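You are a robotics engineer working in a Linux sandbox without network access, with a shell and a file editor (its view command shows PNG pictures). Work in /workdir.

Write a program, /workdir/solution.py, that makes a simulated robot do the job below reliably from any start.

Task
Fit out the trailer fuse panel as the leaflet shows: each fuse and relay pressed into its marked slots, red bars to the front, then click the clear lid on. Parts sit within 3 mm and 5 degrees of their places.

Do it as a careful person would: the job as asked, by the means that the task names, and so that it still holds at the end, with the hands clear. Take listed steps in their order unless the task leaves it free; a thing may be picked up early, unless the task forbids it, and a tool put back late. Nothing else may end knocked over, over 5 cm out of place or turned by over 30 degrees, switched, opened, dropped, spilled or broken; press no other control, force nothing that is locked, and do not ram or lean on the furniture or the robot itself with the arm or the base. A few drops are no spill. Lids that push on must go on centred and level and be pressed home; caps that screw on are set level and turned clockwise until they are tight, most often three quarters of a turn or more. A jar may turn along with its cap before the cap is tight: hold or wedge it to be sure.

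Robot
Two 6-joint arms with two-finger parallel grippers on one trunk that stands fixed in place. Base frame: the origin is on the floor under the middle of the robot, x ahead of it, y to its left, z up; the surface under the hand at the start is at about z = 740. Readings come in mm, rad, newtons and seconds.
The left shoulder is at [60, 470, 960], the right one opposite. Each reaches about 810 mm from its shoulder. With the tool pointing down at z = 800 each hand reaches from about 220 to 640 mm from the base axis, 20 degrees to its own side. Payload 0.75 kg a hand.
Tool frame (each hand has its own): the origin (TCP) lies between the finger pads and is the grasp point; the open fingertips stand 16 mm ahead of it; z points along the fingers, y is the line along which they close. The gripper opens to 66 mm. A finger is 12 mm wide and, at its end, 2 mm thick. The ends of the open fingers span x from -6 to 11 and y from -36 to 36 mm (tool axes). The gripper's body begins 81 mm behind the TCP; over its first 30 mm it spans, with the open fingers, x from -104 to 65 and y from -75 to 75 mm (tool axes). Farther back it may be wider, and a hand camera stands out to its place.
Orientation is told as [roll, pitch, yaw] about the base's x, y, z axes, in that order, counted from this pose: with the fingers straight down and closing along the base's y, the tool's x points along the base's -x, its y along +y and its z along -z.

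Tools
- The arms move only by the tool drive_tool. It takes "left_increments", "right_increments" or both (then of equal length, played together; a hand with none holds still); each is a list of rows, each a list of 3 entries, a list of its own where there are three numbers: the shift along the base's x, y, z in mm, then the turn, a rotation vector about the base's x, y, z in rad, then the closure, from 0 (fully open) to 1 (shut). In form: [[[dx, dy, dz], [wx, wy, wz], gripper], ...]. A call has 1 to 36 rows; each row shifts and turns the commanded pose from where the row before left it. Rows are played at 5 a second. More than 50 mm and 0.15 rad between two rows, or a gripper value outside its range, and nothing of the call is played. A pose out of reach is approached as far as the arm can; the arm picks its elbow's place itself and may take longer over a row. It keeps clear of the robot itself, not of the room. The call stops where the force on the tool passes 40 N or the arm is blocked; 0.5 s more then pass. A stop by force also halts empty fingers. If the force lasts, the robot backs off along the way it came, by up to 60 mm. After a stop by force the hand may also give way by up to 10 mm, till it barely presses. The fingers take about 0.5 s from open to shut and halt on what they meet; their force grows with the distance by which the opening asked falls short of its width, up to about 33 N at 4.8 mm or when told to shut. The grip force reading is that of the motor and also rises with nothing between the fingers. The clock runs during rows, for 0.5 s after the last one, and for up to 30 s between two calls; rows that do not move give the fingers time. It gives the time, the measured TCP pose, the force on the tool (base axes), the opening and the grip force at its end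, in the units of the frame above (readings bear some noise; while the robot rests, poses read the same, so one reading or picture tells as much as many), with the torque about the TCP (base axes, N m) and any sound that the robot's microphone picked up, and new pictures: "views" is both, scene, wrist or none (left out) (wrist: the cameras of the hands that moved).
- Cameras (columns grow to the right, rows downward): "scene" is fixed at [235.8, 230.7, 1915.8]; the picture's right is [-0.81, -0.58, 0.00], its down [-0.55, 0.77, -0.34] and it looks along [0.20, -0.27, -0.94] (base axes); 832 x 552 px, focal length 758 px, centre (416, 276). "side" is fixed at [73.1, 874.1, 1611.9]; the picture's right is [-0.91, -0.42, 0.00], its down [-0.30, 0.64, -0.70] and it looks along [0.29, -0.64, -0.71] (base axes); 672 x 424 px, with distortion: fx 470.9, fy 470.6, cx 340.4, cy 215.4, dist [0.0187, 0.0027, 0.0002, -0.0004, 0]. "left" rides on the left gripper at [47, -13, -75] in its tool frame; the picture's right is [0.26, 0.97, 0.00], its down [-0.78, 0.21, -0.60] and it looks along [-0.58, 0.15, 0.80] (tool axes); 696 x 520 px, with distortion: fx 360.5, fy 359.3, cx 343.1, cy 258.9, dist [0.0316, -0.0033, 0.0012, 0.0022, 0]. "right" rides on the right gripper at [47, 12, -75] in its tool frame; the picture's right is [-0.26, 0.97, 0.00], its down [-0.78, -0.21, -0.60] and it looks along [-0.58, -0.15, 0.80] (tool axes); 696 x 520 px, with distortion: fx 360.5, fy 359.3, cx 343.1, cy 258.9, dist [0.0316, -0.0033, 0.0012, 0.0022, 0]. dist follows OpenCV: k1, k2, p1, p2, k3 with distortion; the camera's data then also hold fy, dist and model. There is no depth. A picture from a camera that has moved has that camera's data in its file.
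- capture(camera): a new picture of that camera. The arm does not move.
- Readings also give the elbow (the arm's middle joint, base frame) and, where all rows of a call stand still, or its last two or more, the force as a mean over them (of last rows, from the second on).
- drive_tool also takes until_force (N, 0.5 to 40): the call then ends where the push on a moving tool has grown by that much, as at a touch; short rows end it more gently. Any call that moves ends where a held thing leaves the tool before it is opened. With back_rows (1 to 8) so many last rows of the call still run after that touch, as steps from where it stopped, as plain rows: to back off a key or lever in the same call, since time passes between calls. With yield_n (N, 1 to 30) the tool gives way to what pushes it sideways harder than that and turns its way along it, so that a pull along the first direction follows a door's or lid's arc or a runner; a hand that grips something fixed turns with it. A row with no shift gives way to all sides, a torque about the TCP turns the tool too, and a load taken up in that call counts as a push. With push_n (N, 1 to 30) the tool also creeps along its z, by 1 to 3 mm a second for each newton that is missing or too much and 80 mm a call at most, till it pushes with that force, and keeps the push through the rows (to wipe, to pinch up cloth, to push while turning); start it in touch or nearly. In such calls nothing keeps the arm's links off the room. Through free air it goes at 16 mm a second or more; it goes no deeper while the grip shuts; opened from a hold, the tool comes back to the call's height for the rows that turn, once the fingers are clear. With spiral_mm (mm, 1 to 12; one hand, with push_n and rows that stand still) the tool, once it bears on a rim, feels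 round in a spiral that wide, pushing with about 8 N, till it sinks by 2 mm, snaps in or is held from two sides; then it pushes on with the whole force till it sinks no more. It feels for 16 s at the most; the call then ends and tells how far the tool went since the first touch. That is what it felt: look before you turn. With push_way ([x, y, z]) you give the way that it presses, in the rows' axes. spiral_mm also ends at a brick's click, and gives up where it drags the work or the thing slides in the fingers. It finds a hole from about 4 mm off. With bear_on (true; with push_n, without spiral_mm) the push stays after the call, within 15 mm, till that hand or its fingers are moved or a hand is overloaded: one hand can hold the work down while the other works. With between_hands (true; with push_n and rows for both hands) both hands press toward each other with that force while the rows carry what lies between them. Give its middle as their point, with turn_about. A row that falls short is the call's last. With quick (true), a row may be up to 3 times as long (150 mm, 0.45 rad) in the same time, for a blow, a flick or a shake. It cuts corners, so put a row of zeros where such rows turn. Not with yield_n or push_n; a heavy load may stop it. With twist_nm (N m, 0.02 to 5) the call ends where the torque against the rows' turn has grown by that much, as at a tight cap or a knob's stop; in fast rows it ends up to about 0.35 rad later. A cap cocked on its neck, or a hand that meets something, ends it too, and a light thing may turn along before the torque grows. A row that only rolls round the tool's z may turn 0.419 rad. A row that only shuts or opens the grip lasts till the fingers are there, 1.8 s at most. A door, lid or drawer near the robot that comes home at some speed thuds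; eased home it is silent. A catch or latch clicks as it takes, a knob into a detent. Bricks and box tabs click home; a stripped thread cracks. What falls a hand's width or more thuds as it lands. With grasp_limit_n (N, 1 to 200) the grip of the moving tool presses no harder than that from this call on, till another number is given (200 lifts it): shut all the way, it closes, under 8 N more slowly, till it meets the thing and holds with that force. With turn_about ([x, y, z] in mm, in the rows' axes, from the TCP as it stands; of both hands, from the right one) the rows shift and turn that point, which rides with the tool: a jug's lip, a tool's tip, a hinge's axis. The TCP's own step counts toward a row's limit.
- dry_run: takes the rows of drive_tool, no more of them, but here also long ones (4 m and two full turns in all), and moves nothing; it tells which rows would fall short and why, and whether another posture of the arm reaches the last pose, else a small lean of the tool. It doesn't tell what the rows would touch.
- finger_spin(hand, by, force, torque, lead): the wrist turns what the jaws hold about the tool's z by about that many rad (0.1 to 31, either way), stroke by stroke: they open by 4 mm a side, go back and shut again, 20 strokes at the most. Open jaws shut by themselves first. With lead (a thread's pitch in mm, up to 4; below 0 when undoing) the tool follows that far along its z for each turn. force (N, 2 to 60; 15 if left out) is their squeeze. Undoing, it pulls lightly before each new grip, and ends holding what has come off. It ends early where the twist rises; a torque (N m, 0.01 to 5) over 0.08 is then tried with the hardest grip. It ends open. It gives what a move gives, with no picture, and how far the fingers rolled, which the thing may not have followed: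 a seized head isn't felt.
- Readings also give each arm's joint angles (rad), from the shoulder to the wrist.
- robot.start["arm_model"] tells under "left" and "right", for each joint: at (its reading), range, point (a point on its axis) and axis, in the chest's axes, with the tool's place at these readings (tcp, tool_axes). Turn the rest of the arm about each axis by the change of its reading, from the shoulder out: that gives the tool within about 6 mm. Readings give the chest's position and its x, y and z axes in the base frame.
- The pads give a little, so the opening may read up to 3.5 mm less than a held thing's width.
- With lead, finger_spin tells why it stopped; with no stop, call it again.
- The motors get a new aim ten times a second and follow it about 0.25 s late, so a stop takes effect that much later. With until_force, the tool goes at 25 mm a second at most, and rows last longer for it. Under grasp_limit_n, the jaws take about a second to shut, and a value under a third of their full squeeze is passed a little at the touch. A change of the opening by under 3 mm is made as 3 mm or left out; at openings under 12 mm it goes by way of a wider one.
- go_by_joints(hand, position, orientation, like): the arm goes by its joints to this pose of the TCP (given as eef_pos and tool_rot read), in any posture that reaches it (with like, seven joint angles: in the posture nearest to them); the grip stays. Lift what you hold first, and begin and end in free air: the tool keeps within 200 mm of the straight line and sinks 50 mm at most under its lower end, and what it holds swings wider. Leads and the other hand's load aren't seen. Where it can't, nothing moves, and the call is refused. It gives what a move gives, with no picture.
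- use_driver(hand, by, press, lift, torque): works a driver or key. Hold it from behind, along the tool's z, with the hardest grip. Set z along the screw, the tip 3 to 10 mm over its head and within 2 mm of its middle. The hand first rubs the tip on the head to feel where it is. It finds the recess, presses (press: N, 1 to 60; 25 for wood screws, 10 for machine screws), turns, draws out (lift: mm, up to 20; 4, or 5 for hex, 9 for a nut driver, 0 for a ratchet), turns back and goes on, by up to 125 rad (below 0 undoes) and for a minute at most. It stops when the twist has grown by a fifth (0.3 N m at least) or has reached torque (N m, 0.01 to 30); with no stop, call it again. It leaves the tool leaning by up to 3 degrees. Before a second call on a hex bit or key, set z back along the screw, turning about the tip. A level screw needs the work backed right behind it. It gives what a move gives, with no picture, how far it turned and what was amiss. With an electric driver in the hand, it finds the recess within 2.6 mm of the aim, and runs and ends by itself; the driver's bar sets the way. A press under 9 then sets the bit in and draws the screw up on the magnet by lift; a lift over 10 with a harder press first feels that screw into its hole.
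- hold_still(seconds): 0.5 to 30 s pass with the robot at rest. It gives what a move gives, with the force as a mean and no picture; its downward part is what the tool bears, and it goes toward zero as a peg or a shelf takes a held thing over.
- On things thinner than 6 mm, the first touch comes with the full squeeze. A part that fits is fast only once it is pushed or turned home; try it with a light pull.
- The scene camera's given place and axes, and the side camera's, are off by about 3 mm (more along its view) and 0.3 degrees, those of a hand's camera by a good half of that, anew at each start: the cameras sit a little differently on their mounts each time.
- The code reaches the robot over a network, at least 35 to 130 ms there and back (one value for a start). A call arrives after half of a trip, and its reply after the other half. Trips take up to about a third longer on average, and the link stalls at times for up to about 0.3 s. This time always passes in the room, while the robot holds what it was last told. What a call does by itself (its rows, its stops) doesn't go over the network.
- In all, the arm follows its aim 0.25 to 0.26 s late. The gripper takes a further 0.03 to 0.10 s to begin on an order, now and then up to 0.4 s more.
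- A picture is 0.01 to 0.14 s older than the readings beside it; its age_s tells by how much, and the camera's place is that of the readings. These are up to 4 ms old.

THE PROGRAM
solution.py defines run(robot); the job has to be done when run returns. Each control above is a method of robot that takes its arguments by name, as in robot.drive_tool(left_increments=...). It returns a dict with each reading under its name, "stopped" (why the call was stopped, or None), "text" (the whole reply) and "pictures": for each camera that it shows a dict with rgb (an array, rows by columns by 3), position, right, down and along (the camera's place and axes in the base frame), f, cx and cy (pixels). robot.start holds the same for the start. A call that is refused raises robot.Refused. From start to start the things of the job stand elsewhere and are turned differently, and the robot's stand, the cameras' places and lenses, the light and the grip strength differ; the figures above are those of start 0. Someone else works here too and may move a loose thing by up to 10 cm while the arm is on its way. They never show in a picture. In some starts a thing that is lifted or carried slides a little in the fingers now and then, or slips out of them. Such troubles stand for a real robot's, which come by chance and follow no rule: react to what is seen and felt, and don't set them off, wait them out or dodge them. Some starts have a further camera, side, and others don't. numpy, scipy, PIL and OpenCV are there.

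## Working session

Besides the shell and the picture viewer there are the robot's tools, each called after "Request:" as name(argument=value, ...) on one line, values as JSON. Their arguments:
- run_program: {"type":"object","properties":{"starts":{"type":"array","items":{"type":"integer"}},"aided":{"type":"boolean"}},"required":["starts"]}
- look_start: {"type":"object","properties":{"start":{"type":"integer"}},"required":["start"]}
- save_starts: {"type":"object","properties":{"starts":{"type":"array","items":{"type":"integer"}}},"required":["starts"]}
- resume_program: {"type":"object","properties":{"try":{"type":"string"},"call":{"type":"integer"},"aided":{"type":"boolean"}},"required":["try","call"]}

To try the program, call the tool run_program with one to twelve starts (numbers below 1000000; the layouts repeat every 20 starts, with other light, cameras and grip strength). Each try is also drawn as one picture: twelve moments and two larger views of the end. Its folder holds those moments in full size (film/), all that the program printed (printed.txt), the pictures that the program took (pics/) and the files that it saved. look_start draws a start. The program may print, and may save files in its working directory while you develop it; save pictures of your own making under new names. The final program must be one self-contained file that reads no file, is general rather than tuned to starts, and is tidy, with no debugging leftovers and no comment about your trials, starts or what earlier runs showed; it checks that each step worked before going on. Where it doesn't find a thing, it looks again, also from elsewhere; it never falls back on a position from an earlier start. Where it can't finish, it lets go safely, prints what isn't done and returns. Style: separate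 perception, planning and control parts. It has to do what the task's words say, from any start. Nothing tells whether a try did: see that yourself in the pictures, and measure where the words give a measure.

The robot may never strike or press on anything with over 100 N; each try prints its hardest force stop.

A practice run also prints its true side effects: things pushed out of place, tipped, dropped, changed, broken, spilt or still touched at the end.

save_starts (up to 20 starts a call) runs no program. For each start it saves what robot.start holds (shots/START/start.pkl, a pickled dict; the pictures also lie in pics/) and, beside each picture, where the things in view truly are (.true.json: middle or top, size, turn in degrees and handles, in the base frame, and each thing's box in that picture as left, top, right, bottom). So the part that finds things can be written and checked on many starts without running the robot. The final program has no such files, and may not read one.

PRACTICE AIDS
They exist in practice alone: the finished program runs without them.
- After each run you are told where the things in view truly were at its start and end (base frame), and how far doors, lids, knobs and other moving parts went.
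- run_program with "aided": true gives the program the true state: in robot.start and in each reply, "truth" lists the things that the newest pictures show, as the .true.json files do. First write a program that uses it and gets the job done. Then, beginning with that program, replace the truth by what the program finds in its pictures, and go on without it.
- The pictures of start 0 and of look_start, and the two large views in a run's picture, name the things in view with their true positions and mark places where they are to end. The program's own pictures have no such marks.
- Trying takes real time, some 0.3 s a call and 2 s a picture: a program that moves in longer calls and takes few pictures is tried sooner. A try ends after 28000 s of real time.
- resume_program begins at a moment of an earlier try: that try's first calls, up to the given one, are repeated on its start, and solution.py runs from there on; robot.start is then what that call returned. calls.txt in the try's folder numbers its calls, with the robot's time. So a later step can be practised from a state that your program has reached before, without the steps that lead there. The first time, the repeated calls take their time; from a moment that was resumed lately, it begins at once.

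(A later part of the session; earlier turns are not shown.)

```bash
cd /workdir && ls && wc -l src/*.py dev/hooks.py dev/build.py && cat dev/hooks.py && cat dev/build.py
```

```text
dev
pics
runs
shots
solution.py
src
start0
view
  162 src/a_geometry.py
  126 src/b1_things.py
   79 src/b2_robot.py
  268 src/c_vision.py
   67 src/d_calibration.py
  204 src/f_scene.py
  202 src/g_planning.py
   89 src/h_arm.py
  266 src/i_job.py
   70 dev/hooks.py
    7 dev/build.py
 1540 total

import pickle, builtins, time, traceback
np.set_printoptions(suppress=True,linewidth=200,precision=1)
D6=np.array([1,1,1,1/DEG,1/DEG,1/DEG])
SNAP=False; LOG=[]; OUT=[]; CALL=[0]
def print(*a,**k):
    line=' '.join(map(str,a))
    if not SNAP: return builtins.print(line,**k)
    with open('trace.txt','a') as f: f.write('%3d %s\n'%(CALL[0],line))
    if not line.startswith(' '): builtins.print(line)
def draw(v,items,s=2.,crop=None,gam=.7,text='',pad=25):
    im=((v.rgb[:,:,::-1]/255.)**gam*255); im[v.free==0]*=np.array([1,.8,.8]); im=im.astype(np.uint8); pts=[]
    for shape,pose in items:
        e=edge_evidence(v,shape,pose,2,())
        if e is None: continue
        _,pos,w,px=e; good=((np.abs(pos)<.9)&(w>.12)).any(1); pts.append((px,good))
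    if crop=='auto' and pts:
        P=np.vstack([p for p,_ in pts]); c=(P.min(0)+P.max(0))/2; r=max(np.ptp(P,axis=0))/2+pad; o=c-r; s=s/(2*r); size=(int(round(2*r*s)),)*2
    else:
        if crop=='auto': s=s/im.shape[1]
        o=np.zeros(2); size=(int(im.shape[1]*s),int(im.shape[0]*s))
    im=cv2.warpAffine(im,np.array([[s,0,-o[0]*s],[0,s,-o[1]*s]]),size,flags=cv2.INTER_CUBIC)
    for px,good in pts:
        for p,g in zip(px,good): cv2.circle(im,tuple(np.round((p-o)*s*16).astype(int).tolist()),int(16*max(.7,min(1.6,s*.5))),(0,255,0) if g else (255,0,255),-1,cv2.LINE_AA,4)
    cv2.putText(im,text,(4,16),0,.55,(0,0,0),3); cv2.putText(im,text,(4,16),0,.55,(0,255,255),1)
    return im
def snap(v,items,name,guess=None):
    if not SNAP: return
    cv2.imwrite('v%03d_%s.jpg'%(CALL[0],name),draw(v,items,480,'auto',pad=50),[cv2.IMWRITE_JPEG_QUALITY,92])
    LOG.append(('view',CALL[0],name,v.pose.copy(),[o for _,o in v.riders],[p.copy() for _,p in items],guess))
class Rec:
    def __init__(s,robot): s.r=robot; s.start=robot.start; s.Refused=robot.Refused
    def __getattr__(s,name):
        def call(**kw):
            r=getattr(s.r,name)(**kw); CALL[0]+=1; LOG.append((name,CALL[0],kw,{k:v for k,v in r.items() if k!='pictures'}))
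            extra=[l[:150] for l in r['text'].split('\n') if any(w in l.lower() for w in ('sound','click','thud','heard','slip','short','stopp'))]
            if r.get('stopped') or extra: print('   !!',name,r.get('stopped'),extra)
            return r
        return call
if 'run' in globals():
    _run=run
    def run(robot):
        t0=time.process_time()
        try: _run(Rec(robot))
        finally:
            pickle.dump(LOG,open('log.pkl','wb')); print('   cpu %.0f s'%(time.process_time()-t0))
DEBUG=False

class _P(pickle.Pickler):
    def persistent_id(s,o):
        if isinstance(o,Rec): return 'robot'
        for n in ('RELAY','FUSE','LID','BLOCK','PANEL'):
            if o is globals()[n]: return n
        if isinstance(o,View): o.__dict__.pop('edge_maps',None)
def dump(job,name):
    if SNAP:
        import gzip
        for a in job.arms.values(): a.reply={k:v for k,v in a.reply.items() if k!='pictures'}
        with gzip.open(name,'wb',1) as f: _P(f).dump(job)
def restore(path,robot):
    import gzip
    class U(pickle.Unpickler):
        def persistent_load(s,n): return robot if n=='robot' else globals()[n]
        def find_class(s,m,n): return globals()[n] if n in globals() and not m.startswith(('numpy','scipy','builtins')) else super().find_class(m,n)
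    return U(gzip.open(path)).load()
if 'Job' in globals():
    _recover=Job.recover
    def _rec(s,t):
        dump(s,'state%03d.pkl'%CALL[0]); return _recover(s,t)
    Job.recover=_rec
"""build.py -> dev/core.py ; build.py dev -> also solution.py with hooks ; build.py final -> tidy solution.py"""
import glob,sys
src=''.join(open(f).read() for f in sorted(glob.glob('/workdir/src/*.py'))).rstrip()+'\n'
hooks=open('/workdir/dev/hooks.py').read()
open('/workdir/dev/core.py','w').write(src+hooks)
if 'dev' in sys.argv: open('/workdir/solution.py','w').write(src+hooks+'\nSNAP=True\n'+''.join(open(f).read() for f in sys.argv[2:]))
if 'final' in sys.argv: open('/workdir/solution.py','w').write(''.join(l for l in src.splitlines(True) if not l.rstrip().endswith('# dbg')))
```

```bash
cd /workdir && cat src/i_job.py
```

```text
# ======================================================================================================================
# Control: the job
# ======================================================================================================================
class Handling:
    """Takes one part with one hand and puts it in one place."""

    # Force in N, and degrees by which the part is rocked under it.
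    FIRM_PUSHES = ((1, 0), (3, 0), (6, 0), (10, 0), (14, 0), (18, 0), (21, 0), (24, 0), (18, 3), (18, -3), (27, 0), (21, 5), (21, -5))
    LIGHT_PUSHES = tuple((force, 0) for force in range(1, 7))

    def __init__(self, scene, arm, planner, grasp):
        self.scene, self.arm, self.planner, self.grasp = scene, arm, planner, grasp
        self.part, self.obstacles = planner.part, planner.obstacles
        self.as_taken = None  # the part's pose in the camera's frame

    def pick(self):
        arm, part, tool = self.arm, self.part, self.grasp.tool
        self.reach_round(self.hover())
        arm.grip(0)
        print('   shut', arm.opening, arm.force)  # dbg
        if not arm.holds(self.grasp.width):
            raise Trouble(f"the fingers missed {part.name}")
        in_plane = difference(invert(arm.pose) @ part.pose, invert(tool)) * (1, 0, 1, 0, 1, 0)
        offset = advance(invert(tool), in_plane)
        if part.carrier is self.scene.panel and not self.comes_out():
            raise Trouble(f"{part.name} is stuck")
        part.carrier, part.offset = arm, offset
        self.as_taken = invert(arm.calibration.mount(arm.side)) @ offset
        arm.rise(45)

    def hover(self):
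        """Looks at the part from close above it. Gives the aim that would bring the fingers round it."""
        arm, part, tool = self.arm, self.part, self.grasp.tool
        goal = part.pose @ tool
        arm.grip(self.obstacles.opening(goal, self.grasp.width))
        hover = shift(*-22 * goal[:2, 2], 36) @ goal
        arm.travel(raised(hover, STROKE_HEIGHT), self.obstacles)
        aim = arm.aim_for(hover)
        for gain in (1, 0.6):
            arm.stroke(aim)
            aim = advance(aim, gain * difference(hover, arm.pose))
        self.scene.locate(arm.look(), part, 7)
        return advance(aim, difference(part.pose @ tool, hover))

    def reach_round(self, aim):
        arm, part, tool = self.arm, self.part, self.grasp.tool
        held_up = False
        for _ in range(6):
            arm.stroke(aim)
            if length((part.pose @ tool - arm.pose)[:3, 3]) < 2:
                self.scene.locate(arm.look(), part, 0.8)
            error = difference(part.pose @ tool, arm.pose)
            print('   reach', error * D6, arm.force)  # dbg
            if length(error[:3]) < 2:
                return
            if held_up and error[2] < -2.5:
                break
            aim, held_up = advance(aim, 0.7 * error), error[2] < -2.5
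        raise Trouble(f"the fingers don't get round {part.name}")

    def comes_out(self):
        """Pulls lightly at a part on the panel."""
        arm = self.arm
        aim, start = arm.aim, arm.pose
        for force in (0, 4, 8, 12):
            arm.follow([arm.pressing(raised(aim, 8), -force, start[:3, 3])], 4, rest=2)
            print('   pull', force, arm.pose[2, 3] - start[2, 3], arm.force)  # dbg
            if arm.pose[2, 3] - start[2, 3] > 3:
                return True
        arm.follow([aim], 6, rest=2)
        return False

    def put(self):
        arm, part, planner = self.arm, self.part, self.planner
        sunk = self.scene.measure_hold(arm.look(), part, self.as_taken)
        if sunk > 8 and planner.here.carrier is None and part.kind is LID:
            where = planner.here
        else:
            where = planner.choose_place(Grasp(arm.side, invert(part.offset), self.grasp.width))
        if where is None:
            raise Trouble(f"{part.name} can't be put anywhere as it is held")
        print('   place', where.final, to_vector(where.offset) * D6)  # dbg
        if where.slotted:
            self.enter(where, self.take_aim(where, [part.kind.travel + height for height in part.kind.hovers]))
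            self.push_home(where)
        else:
            self.set_down(where)
        self.let_go(where)

    def miss(self, where, height):
        """Shift and turn that would bring the part's lowest point to a height above its place."""
        tip = shift(z=-self.part.kind.blades)
        return difference(raised(where.pose @ tip, height), self.part.pose @ tip)

    def corrected(self, aim, miss):
        tip = self.part.offset @ shift(z=-self.part.kind.blades)
        return advance(aim @ tip, miss) @ invert(tip)

    def look(self, where):
        """A view that is tied to the panel, if the place is on it."""
        view = self.arm.look()
        if where.carrier is self.scene.panel:
            self.scene.see_panel(self.arm, view)
        return view

    def check_hold(self, where):
        self.scene.measure_hold(self.look(where), self.part, self.as_taken)

    def take_aim(self, where, heights):
        """Hovers over a place at falling heights. Gives the aim that would put the part there."""
        arm = self.arm
        goal = where.pose @ invert(self.part.offset)
        arm.travel(raised(goal, heights[0] + STROKE_HEIGHT), self.obstacles)
        aim, gain = arm.aim_for(goal), 1.0
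        for height in heights:
            arm.stroke(raised(aim, height))
            self.check_hold(where)
            print('   hover', self.miss(where, height) * D6)  # dbg
            aim, gain = self.corrected(aim, gain * self.miss(where, height)), 0.7
        return aim

    def enter(self, where, aim):
        """Comes down lightly again and again, each time aiming better, until the part has gone in a little way."""
        arm, travel = self.arm, self.part.kind.travel
        aim = raised(aim, travel - 3.5)
        near_misses = 0
        for attempt in range(24):
            arm.stroke(aim)
            miss = self.miss(where, travel)
            print('   peck', miss * D6, arm.force)  # dbg
            if 0.7 < miss[2] < 2:
                arm.follow([raised(arm.aim, -4)], 2, rest=1)
                print('   sink', self.miss(where, travel) * D6, arm.force)  # dbg
            if self.miss(where, travel)[2] >= 2:
                self.check_hold(where)
                if self.miss(where, travel)[2] > 1.5:
                    return
            elif attempt % 2 == 0:
                self.check_hold(where)
            miss = self.miss(where, travel)
            near_misses += length(miss[:2]) < 0.7
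            spiral = 0.4 * np.sqrt(max(near_misses - 2, 0)) * np.array([np.cos(2.4 * near_misses), np.sin(2.4 * near_misses)])
            aim = self.corrected(aim, np.r_[0.5 * (miss[:2] + spiral), miss[2] - 2 if miss[2] < -0.6 else 0, 0.3 * miss[3:]])
        raise Trouble(f"{self.part.name} doesn't go in")

    def push_home(self, where):
        """Pushes harder step by step until the part clicks; at a stopover, lightly until it stands."""
        arm, start = self.arm, self.arm.pose
        aim, arm.clicked = arm.aim, False
        for force, rock in self.FIRM_PUSHES if where.final else self.LIGHT_PUSHES:
            unloaded = raised(aim, arm.pose[2, 3] - start[2, 3])
            rocked = self.corrected(raised(unloaded, -3), np.r_[0, 0, 0, rock * DEG * arm.pose[:3, 1]])
            arm.follow([arm.pressing(rocked, force, self.part.pose[:3, 3])], 3, rest=2)
            print('   push', force, rock, self.miss(where, 0) * D6, arm.force)  # dbg
            to_go = -self.miss(where, 0)[2]
            if arm.clicked or (to_go > 6 and force > 10) or (to_go < 1 and not where.final):
                break
        arm.follow([raised(aim, arm.pose[2, 3] - start[2, 3])], 6, rest=2)
        print('   eased', self.miss(where, 0) * D6, arm.force)  # dbg
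        if to_go > 6 and not arm.clicked:
            raise Trouble(f"{self.part.name} doesn't go in")
        if where.final and not arm.clicked and self.comes_out():
            raise Trouble(f"{self.part.name} doesn't click home")

    def set_down(self, where):
        aim = self.take_aim(where, (20, 12))
        self.arm.stroke(raised(aim, 3))
        for _ in range(8):
            height = self.part.pose[2, 3]
            self.arm.follow([raised(self.arm.aim, -2.5)], 2, rest=1)
            print('   lower', self.miss(where, 0) * D6, self.arm.force)  # dbg
            if height - self.part.pose[2, 3] < 0.5 and self.miss(where, 0)[2] > -1.5:
                break

    def let_go(self, where):
        """Opens, rises, and checks that the part has stayed where it was put."""
        arm, part = self.arm, self.part
        arm.grip(self.obstacles.opening(arm.pose, self.grasp.width))
        part.rest_on(where.carrier, where.pose if where.slotted else part.pose)
        arm.rise(35)
        self.scene.locate(self.look(where), part, 1.3)
        error = difference(part.pose, where.pose)
        print('   left at', error * D6)  # dbg
        if where.final:
            if length(error[:3]) > 2.8 or length(error[3:]) > 4.5 * DEG:
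                raise Trouble(f"{part.name} doesn't sit in its place")
            part.offset, part.fast = where.offset, True


class Job:
    PATIENCE = 4

    def __init__(self, robot):
        self.robot = robot
        self.scene = Scene(Calibration(robot.start))
        self.arms = {side: Arm(robot, side, self.scene.calibration) for side in SIDES}
        self.handling = None

    def rest(self, arms):
        for arm in arms:
            if length((arm.aim - REST_POSES[arm.side])[:3, 3]) > 40:
                arm.travel(REST_POSES[arm.side], Obstacles(self.scene) if self.scene.overview else None)

    def survey(self):
        self.rest(self.arms.values())
        self.scene.survey(self.robot.capture(camera="scene")["pictures"]["scene"])

    def calibrate(self, arm):
        obstacles = Obstacles(self.scene)
        for pose in viewpoints(arm.side, self.scene.panel.pose, obstacles, 4):
            arm.travel(pose, obstacles)
            self.scene.see_panel(arm, arm.look())
        self.rest([arm])

    def move_one(self, parts):
        if not (self.handling and self.handling.part.carrier is self.handling.arm):
            self.survey()
            part = next_part(self.scene, sorted(parts, key=lambda part: part.carrier in self.scene.blocks.values()))
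            planner = Planner(self.scene, part)
            grasp = planner.choose_grasp()
            if grasp is None:
                raise Trouble(f"no hand can bring {part.name} to its place")
            print('  ==', part.name, grasp.side, to_vector(grasp.tool @ POINTING_DOWN) * D6)  # dbg
            self.handling = Handling(self.scene, self.arms[grasp.side], planner, grasp)
            self.handling.pick()
        self.handling.put()

    def recover(self, trouble):
        print(f"Trying again, since {trouble}.")
        self.PATIENCE -= 1
        arm, part = self.handling.arm, self.handling.part
        lost = part.carrier is arm and not arm.holds(self.handling.grasp.width)
        if self.PATIENCE < 0 or lost:
            arm.rise(60)  # dbg
            snap(arm.look(), [], 'trouble')  # dbg
            self.rest([arm])  # dbg
            self.robot.capture(camera="scene")  # dbg
            raise trouble
        if part.carrier is not arm and arm.closure == 1:
            arm.grip(self.handling.grasp.width + 10)
        arm.rise(40)

    def work(self):
        self.survey()
        for arm in self.arms.values():
            self.calibrate(arm)
        self.fit_all()

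    def fit_all(self):
        for kind in (RELAY, FUSE, LID):
            while parts := [part for part in self.scene.parts if part.kind is kind and not part.fast]:
                try:
                    self.move_one(parts)
                except Trouble as trouble:
                    self.recover(trouble)
        self.rest(self.arms.values())


def run(robot):
    job = Job(robot)
    try:
        job.work()
    except Trouble as trouble:
        print(f"Stopped, since {trouble}.")
    undone = [part.name for part in job.scene.parts if not part.fast]
    print("Not fitted: " + ", ".join(undone) + "." if undone else "All relays, fuses and the lid are fitted.")
```

```bash
cd /workdir && cat src/a_geometry.py src/b1_things.py src/b2_robot.py
```

```text
"""Fits the relays, the fuses and the lid to the trailer fuse panel.

Lengths are in mm and angles in rad. A pose is a 4 x 4 matrix, in the base frame unless its name says otherwise.
"""
import itertools
from dataclasses import dataclass
from functools import cache, cached_property

import cv2
import numpy as np
from scipy.optimize import linear_sum_assignment
from scipy.spatial import ConvexHull
from scipy.spatial.transform import Rotation

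# ======================================================================================================================
# Geometry
# ======================================================================================================================
X, Y, Z = np.eye(3)
DEG = np.pi / 180


def frame(rotation=None, position=(0, 0, 0)):
    pose = np.eye(4)
    if rotation is not None:
        pose[:3, :3] = rotation
    pose[:3, 3] = position
    return pose


def shift(x=0.0, y=0.0, z=0.0):
    return frame(position=(x, y, z))


def turn(axis, angle):
    return frame(Rotation.from_rotvec(np.multiply(axis, angle)).as_matrix())


def invert(pose):
    return frame(pose[:3, :3].T, -pose[:3, :3].T @ pose[:3, 3])


def place(pose, points):
    return np.asarray(points, float) @ pose[:3, :3].T + pose[:3, 3]


def from_vector(vector):
    return frame(Rotation.from_rotvec(vector[3:]).as_matrix(), vector[:3])


def to_vector(pose):
    return np.r_[pose[:3, 3], Rotation.from_matrix(pose[:3, :3]).as_rotvec()]


def difference(goal, start):
    """Shift and turn, in base axes, that lead from start to goal."""
    return np.r_[goal[:3, 3] - start[:3, 3], Rotation.from_matrix(goal[:3, :3] @ start[:3, :3].T).as_rotvec()]


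def advance(pose, step):
    return frame(Rotation.from_rotvec(step[3:]).as_matrix() @ pose[:3, :3], pose[:3, 3] + step[:3])


def raised(pose, height):
    return shift(z=height) @ pose


def yaw_of(pose):
    return np.arctan2(pose[1, 0], pose[0, 0])


def tilt_of(pose):
    return np.arccos(np.clip(pose[2, 2], -1, 1))


def length(vector):
    return float(np.linalg.norm(vector))


def unit(vectors):
    return vectors / np.maximum(np.linalg.norm(vectors, axis=-1, keepdims=True), 1e-9)


def box_corners(width, depth, bottom, top, bevel=0.0, at=(0, 0)):
    half = np.array([width, depth, top - bottom]) / 2
    signs = np.array(list(itertools.product((-1, 1), repeat=3)))
    insets = bevel * (1 - np.eye(3)) if bevel else np.zeros((1, 3))
    return np.vstack([signs * (half - inset) for inset in insets]) + [at[0], at[1], (bottom + top) / 2]


class Solid:
    """A convex body. Marks are coloured rectangles (x, y, width, depth, colour) on its top."""

    def __init__(self, corners, colour=(0, 0, 0), marks=(), outlined=True, clear=False):
        self.corners = np.asarray(corners, float)
        self.colour = np.array(colour, float)
        self.outlined, self.clear = outlined, clear
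        top = self.corners[:, 2].max()
        loop = np.array([(-1, -1), (1, -1), (1, 1), (-1, 1)]) / 2
        self.marks = [(np.c_[loop * (w, d) + (x, y), np.full(4, top)], np.array(c, float)) for x, y, w, d, c in marks]
        planes = ConvexHull(self.corners).equations
        self.planes = planes[np.unique(planes.round(3) + 0.0, axis=0, return_index=True)[1]]
        self.on_plane = np.abs(self.corners @ self.planes[:, :3].T + self.planes[:, 3]).T < 1e-3

    def edges(self):
        """Ends, and normals of the two faces, of each edge."""
        for i, j in itertools.combinations(range(len(self.planes)), 2):
            ends = self.corners[self.on_plane[i] & self.on_plane[j]]
            if len(ends) == 2:
                yield ends[0], ends[1], self.planes[i, :3], self.planes[j, :3]

    @cached_property
    def outline(self):
        """Points along the edges."""
        return np.vstack([np.linspace(start, end, 2 + int(length(end - start) / 6)) for start, end, *_ in self.edges()])

    def distance(self, points):
        """Distance of points from the body, negative inside; an underestimate off its edges."""
        return (points @ self.planes[:, :3].T + self.planes[:, 3]).max(axis=-1)

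    def hides(self, points, eye):
        """Whether the body lies between each point and the eye."""
        height = points @ self.planes[:, :3].T + self.planes[:, 3] + 0.05
        slope = (eye - points) @ self.planes[:, :3].T
        crossing = -height / np.where(np.abs(slope) < 1e-9, 1e-9, slope)
        enter = np.where(slope < 0, crossing, 0).max(axis=1)
        leave = np.where(slope >= 0, crossing, 1).min(axis=1)
        return (np.maximum(enter, 0) < leave) & (not self.clear)


class Shape:
    """Solids in one frame, with points along their edges for matching to pictures."""

    def __init__(self, solids, spacing=2.0):
        self.solids = solids
        rows = []

        def sample(start, end, faces, contrast, always=False):
            span = length(end - start) - 1.6
            count = int(round(span / spacing + 0.3))
            along = unit(end - start)
            for k in range(count):
                rows.append((start + along * (0.8 + (k + 0.5) * span / count), along, faces, contrast, always))

        for solid in solids:
            if solid.outlined:
                for start, end, *faces in solid.edges():
                    sample(start, end, faces, np.zeros(3), solid.clear and min(face[2] for face in faces) < -0.99)
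            for index, (loop, colour) in enumerate(solid.marks):
                around = [c for other, c in solid.marks[:index] if (other[0] <= loop[0]).all() and (other[2] >= loop[2]).all()]
                for k in range(4):
                    sample(loop[k - 1], loop[k], (Z, Z), unit(colour - (around[-1] if around else solid.colour)))
        self.points, self.along, self.faces, self.contrast, self.always = (np.array(column) for column in zip(*rows))

    def visible(self, eye):
        """The points that show well: on an outline, round a top face, or round the foot of a clear body."""
        facing = np.einsum("nij,nj->ni", self.faces, unit(eye - self.points)) > 0
        seen = (facing[:, 0] != facing[:, 1]) | (facing & (self.faces[..., 2] > 0.99)).any(axis=1) | self.always
        for solid in self.solids:
            seen &= ~solid.hides(self.points, eye)
        return seen


# ======================================================================================================================
# The things of the job
# ======================================================================================================================
# Their frames have x to the right, y to the back and z up. The origin is the middle of the face that a thing sits on;
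# the panel's is the middle of its top.
TABLE_HEIGHT, PANEL_HEIGHT, BLOCK_HEIGHT = 740.0, 30.0, 20.0
TABLE, WOOD, STEEL, BRASS, SMOKE = (180, 158, 136), (138, 103, 76), (150, 152, 160), (190, 155, 80), (120, 113, 103)
BLACK, DARK, WHITE, BAR_RED = (15, 15, 15), (58, 57, 58), (215, 210, 200), (205, 55, 55)

# In the leaflet's order: each part's place along its row, and its colour.
RELAYS = {"TAIL": (52, (220, 215, 212)), "STOP": (0, (58, 85, 170)), "TURN": (-52, (135, 135, 143))}
FUSES = {"50": (57, (200, 55, 55)), "40": (19, (220, 115, 50)), "30": (-19, (64, 155, 88)), "20": (-57, (215, 180, 50))}
RELAY_ROW, FUSE_ROW = 24.0, -21.0
RELAY_BLADES = ((-8.8, 0, False), (8.8, 0, False), (0, -7.2, False), (0, 8.85, True))
FUSE_BLADES = (-6.6, 6.6)
BARE_PANEL_SPOTS = ((-38, -15), (0, -15), (38, -15))


@dataclass(eq=False)
class Kind:
    """How a sort of part is held and put in."""
    widths: dict  # between the pads, for each yaw of the hand in the part's frame
    hold: float  # height of the place to hold it by
    blades: float  # how far they reach below the origin
    travel: float  # from the first touch of the slots to home
    hovers: tuple  # heights above that touch at which to take aim
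    ways_round: tuple  # yaws in which it fits
    pockets: tuple = ()  # places along its wooden block
    plainness: float = 0.55  # the least share of its edges that a picture of it shows


RELAY = Kind({0: 27.3, 90: 27.3, 180: 27.3, 270: 27.3}, 15.0, 11.0, 11.0, (14, 8), (0,), (-64, 0, 64))
FUSE = Kind({0: 8.9, 90: 29.2, 180: 8.9, 270: 29.2}, 13.0, 12.7, 12.7, (14, 8), (0, 180), (-69, -23, 23, 69))
LID = Kind({0: 11.5, 180: 11.5}, 53.0, 0.0, 8.0, (40, 33, 8), (0, 180), plainness=0.45)


@dataclass(eq=False)
class Thing:
    name: str
    shape: Shape
    hull: list  # plain boxes round it, to keep clear of
    carrier: object = None  # the block, panel or arm that bears it; None for the table
    offset: np.ndarray = None  # its pose in its carrier's frame; None while it is not found

    @property
    def pose(self):
        return self.offset if self.carrier is None else self.carrier.pose @ self.offset

    def rest_on(self, carrier, pose):
        self.carrier, self.offset = carrier, pose if carrier is None else invert(carrier.pose) @ pose


@dataclass(eq=False)
class Part(Thing):
    kind: Kind = None
    seat: np.ndarray = None  # in the panel's frame
    fast: bool = False


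def box(width, depth, bottom, top, colour=BLACK, marks=(), bevel=0.0, at=(0, 0), **options):
    return Solid(box_corners(width, depth, bottom, top, bevel, at), colour, marks, **options)


def blade(x, y, across, width, reach):
    """A flat blade with a tapered end; across tells whether its width runs along x."""
    half_outline = ((width / 2, 0), (width / 2, 1.5 - reach), (width / 2 - 1.2, -reach))
    return Solid([(x + (side * w if across else t), y + (t if across else side * w), z)
                  for w, z in half_outline for side in (-1, 1) for t in (-0.4, 0.4)], BRASS)


def make_relay(name, x, colour):
    blades = [blade(*where, 6.3, RELAY.blades) for where in RELAY_BLADES]
    body = [box(28, 28, 0, 2.8, (40, 38, 38), bevel=0.5),
            box(27.3, 27.3, 3, 25.9, colour, [(0, -9.5, 22.1, 5.05, BAR_RED)], bevel=0.8)]
    hull = [box(28, 28, 0, 26), box(19, 20, -RELAY.blades, 0)]
    return Part(f"the {name} relay", Shape(blades + body, 1.5), hull, kind=RELAY, seat=shift(x, RELAY_ROW))


def make_fuse(name, x, colour):
    blades = [blade(dx, 0, True, 8, FUSE.blades) for dx in FUSE_BLADES]
    body = [box(28.1, 7.8, 0, 20, colour, bevel=0.8), box(29.2, 8.9, 18, 21.6, colour, bevel=0.4)]
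    hull = [box(29.2, 8.9, 0, 21.6), box(21.2, 1, -FUSE.blades, 0)]
    return Part(f"the {name} A fuse", Shape(blades + body, 1.0), hull, kind=FUSE, seat=shift(x, FUSE_ROW))


def make_lid():
    shape = Shape([box(162.3, 90, 0, 0.01, SMOKE, clear=True), box(168.4, 96.2, 0, 40.7, SMOKE, clear=True),
                   box(59.7, 11.5, 40.7, 59.2, DARK, bevel=1.05)], 3.0)
    return Part("the lid", shape, [box(178, 106, 0, 44), box(70, 22, 41, 62)], kind=LID, seat=shift(z=-LID.travel))


def make_parts():
    """In the order in which they go on."""
    return ([make_relay(name, *data) for name, data in RELAYS.items()]
            + [make_fuse(name, *data) for name, data in FUSES.items()] + [make_lid()])


def panel_shape():
    marks, slots = [], []
    for x, colour in RELAYS.values():
        marks.append((x, 1.7, 30, 11, colour))
        slots += [(x + dx, RELAY_ROW + dy, *((9.4, 3.9) if across else (3.9, 9.4))) for dx, dy, across in RELAY_BLADES]
    for x, colour in FUSES.values():
        marks.append((x, -35.35, 24, 12, colour))
        slots += [(x + dx, FUSE_ROW, 11.1, 3.9) for dx in FUSE_BLADES]
    for x, y, width, depth in slots:
        marks += [(x, y, width, depth, WHITE), (x, y, width - 2, depth - 2, BLACK)]
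    return Shape([box(200, 130, -30, -27, STEEL, at=(0, 8), outlined=False), box(170, 98, -27, -10, DARK, outlined=False),
                  box(159, 87, -10, 0, DARK, marks, outlined=False)], 2.5)


def ground(width, depth, colour):
    """A patch of what a thing stands on, to match it against."""
    return Shape([box(width, depth, -0.1, 0, colour)], 50)


PANEL = panel_shape()
PANEL_HULL = [box(200, 130, -30, -22, at=(0, 8)), box(170, 118, -27, -8, at=(0, 10)), box(159, 87, -10, 0)]
BLOCK = Shape([box(60, 190, 0, BLOCK_HEIGHT, WOOD)], 6)
SHEET_PRINT = ((-50, 133, 294, 22, 120), (-135, 54, 100, 50, 55), (3, 34, 100, 55, 115), (140, 41, 100, 55, 115),
               (-135, -96, 95, 55, 130), (0, -79, 100, 62, 80), (137, -84, 122, 74, 95))
SHEET = Shape([box(420, 297, -1, 0, (205, 205, 205), [(*where, (grey,) * 3) for *where, grey in SHEET_PRINT])], 20)
SHEET_POSE = turn(X, 57 * DEG) @ shift(y=148.5)  # from the middle of its lower edge
LEAFLET_HULL = [Solid([(x, y, z) for x in (-215, 215) for y, z in ((-4, 0), (168, 270), (200, 270), (200, 0))])]


# ======================================================================================================================
# The robot
# ======================================================================================================================
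ELBOW_OFFSET, UPPER_ARM, FOREARM, HAND_LENGTH = 59.55, 300.0, 300.0, 199.75
SIDES = ("left", "right")
SHOULDERS = {"left": np.array([60.0, 470.0, 960.0]), "right": np.array([60.0, -470.0, 960.0])}
POINTING_DOWN = frame(np.diag([-1.0, 1.0, -1.0]))


def about_z(angle):
    c, s = np.cos(angle), np.sin(angle)
    return np.array([[c, -s, 0], [s, c, 0], [0, 0, 1.0]])


def about_y(angle):
    c, s = np.cos(angle), np.sin(angle)
    return np.array([[c, 0, s], [0, 1, 0], [-s, 0, c]])


def forward(shoulder, joints):
    """Tool pose and Jacobian for the joints waist, shoulder, elbow, roll, pitch and spin."""
    turret = about_z(joints[0])
    upper = turret @ about_y(joints[1])
    fore = upper @ about_y(joints[2])
    rolled = fore @ about_z(joints[3])
    tool = rolled @ about_y(joints[4]) @ about_z(joints[5])
    elbow = shoulder + upper @ (ELBOW_OFFSET, 0, UPPER_ARM)
    wrist = elbow + FOREARM * fore[:, 2]
    tip = wrist + HAND_LENGTH * tool[:, 2]
    axes = np.array([Z, turret[:, 1], turret[:, 1], fore[:, 2], rolled[:, 1], tool[:, 2]])
    pivots = np.array([shoulder, shoulder, elbow, wrist, wrist, wrist])
    return frame(tool, tip), np.c_[np.cross(axes, tip - pivots), axes].T


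def inverse(shoulder, pose):
    """Joints for a tool pose; a pose out of reach gives the stretched arm."""
    wrist = pose[:3, 3] - HAND_LENGTH * pose[:3, 2] - shoulder
    upper, kink = np.hypot(ELBOW_OFFSET, UPPER_ARM), np.arctan2(ELBOW_OFFSET, UPPER_ARM)
    bend = np.arccos(np.clip((wrist @ wrist - upper ** 2 - FOREARM ** 2) / (2 * upper * FOREARM), -1, 1))
    waist = np.arctan2(wrist[1], wrist[0])
    lift = (np.arctan2(np.hypot(*wrist[:2]), wrist[2]) - kink
            - np.arctan2(FOREARM * np.sin(bend), upper + FOREARM * np.cos(bend)))
    hand = (about_z(waist) @ about_y(lift + bend + kink)).T @ pose[:3, :3]
    return np.array([waist, lift, bend + kink, np.arctan2(hand[1, 2], hand[0, 2]),
                     np.arccos(np.clip(hand[2, 2], -1, 1)), np.arctan2(hand[2, 1], -hand[2, 0])])


def hand_pose(position, yaw, lean=0.0):
    """The tool pointing down, turned by yaw, and leaning back toward its camera by lean."""
    return shift(*position) @ turn(Z, yaw) @ turn(Y, -lean) @ POINTING_DOWN


def read_pose(reply, side):
    rotation = Rotation.from_euler("xyz", reply[side + "_tool_rot"]).as_matrix()
    return frame(rotation, reply[side + "_eef_pos"]) @ POINTING_DOWN


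def read_joints(reply, side):
    """The joint readings, refined by the finer reading of the tool's position."""
    joints = np.array(reply[side + "_joint angles"])[[0, 1, 3, 4, 5, 6]] * ([-1, 1, 1, -1, 1, -1] if side == "left" else 1)
    pose, jacobian = forward(SHOULDERS[side], joints)
    weighted = jacobian.T / np.square([0.12] * 3 + [0.002] * 3)
    error = difference(read_pose(reply, side), pose)
    return joints + np.linalg.solve(weighted @ jacobian + np.eye(6) / 0.0006 ** 2, weighted @ error)


FINGER = Solid([(x, y, z) for *xs, y, z in ((-2.7, 9.3, 0, 16), (-2.7, 9.3, 2.5, 16), (-26, 10, 0, -46), (-26, 27, 14, -46),
                                            (-26, 27, 27, -46), (-22, 10, 0, -72), (-22, 22, 27, -72)) for x in xs])
# The camera on its stalk, the rail that the fingers run on, the bracket opposite the camera, and the wrist.
HAND_BODIES = {side: [Solid([(x, sign * y, z) for x, z in ((22, -80), (54, -71), (65, -82), (54, -94), (22, -94)) for y in (0, 24)]),
                      box(46, 152, -96, -72), box(96, 58, -140, -94, at=(-66, 0)), box(70, 76, -230, -96)]
               for side, sign in (("left", -1), ("right", 1))}


def finger_poses(opening):
    """Where the two fingers are in the tool's frame; one is the other's mirror image."""
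    return [frame(np.diag([1, sign, 1]), (0, sign * opening / 2, 0)) for sign in (1, -1)]
```

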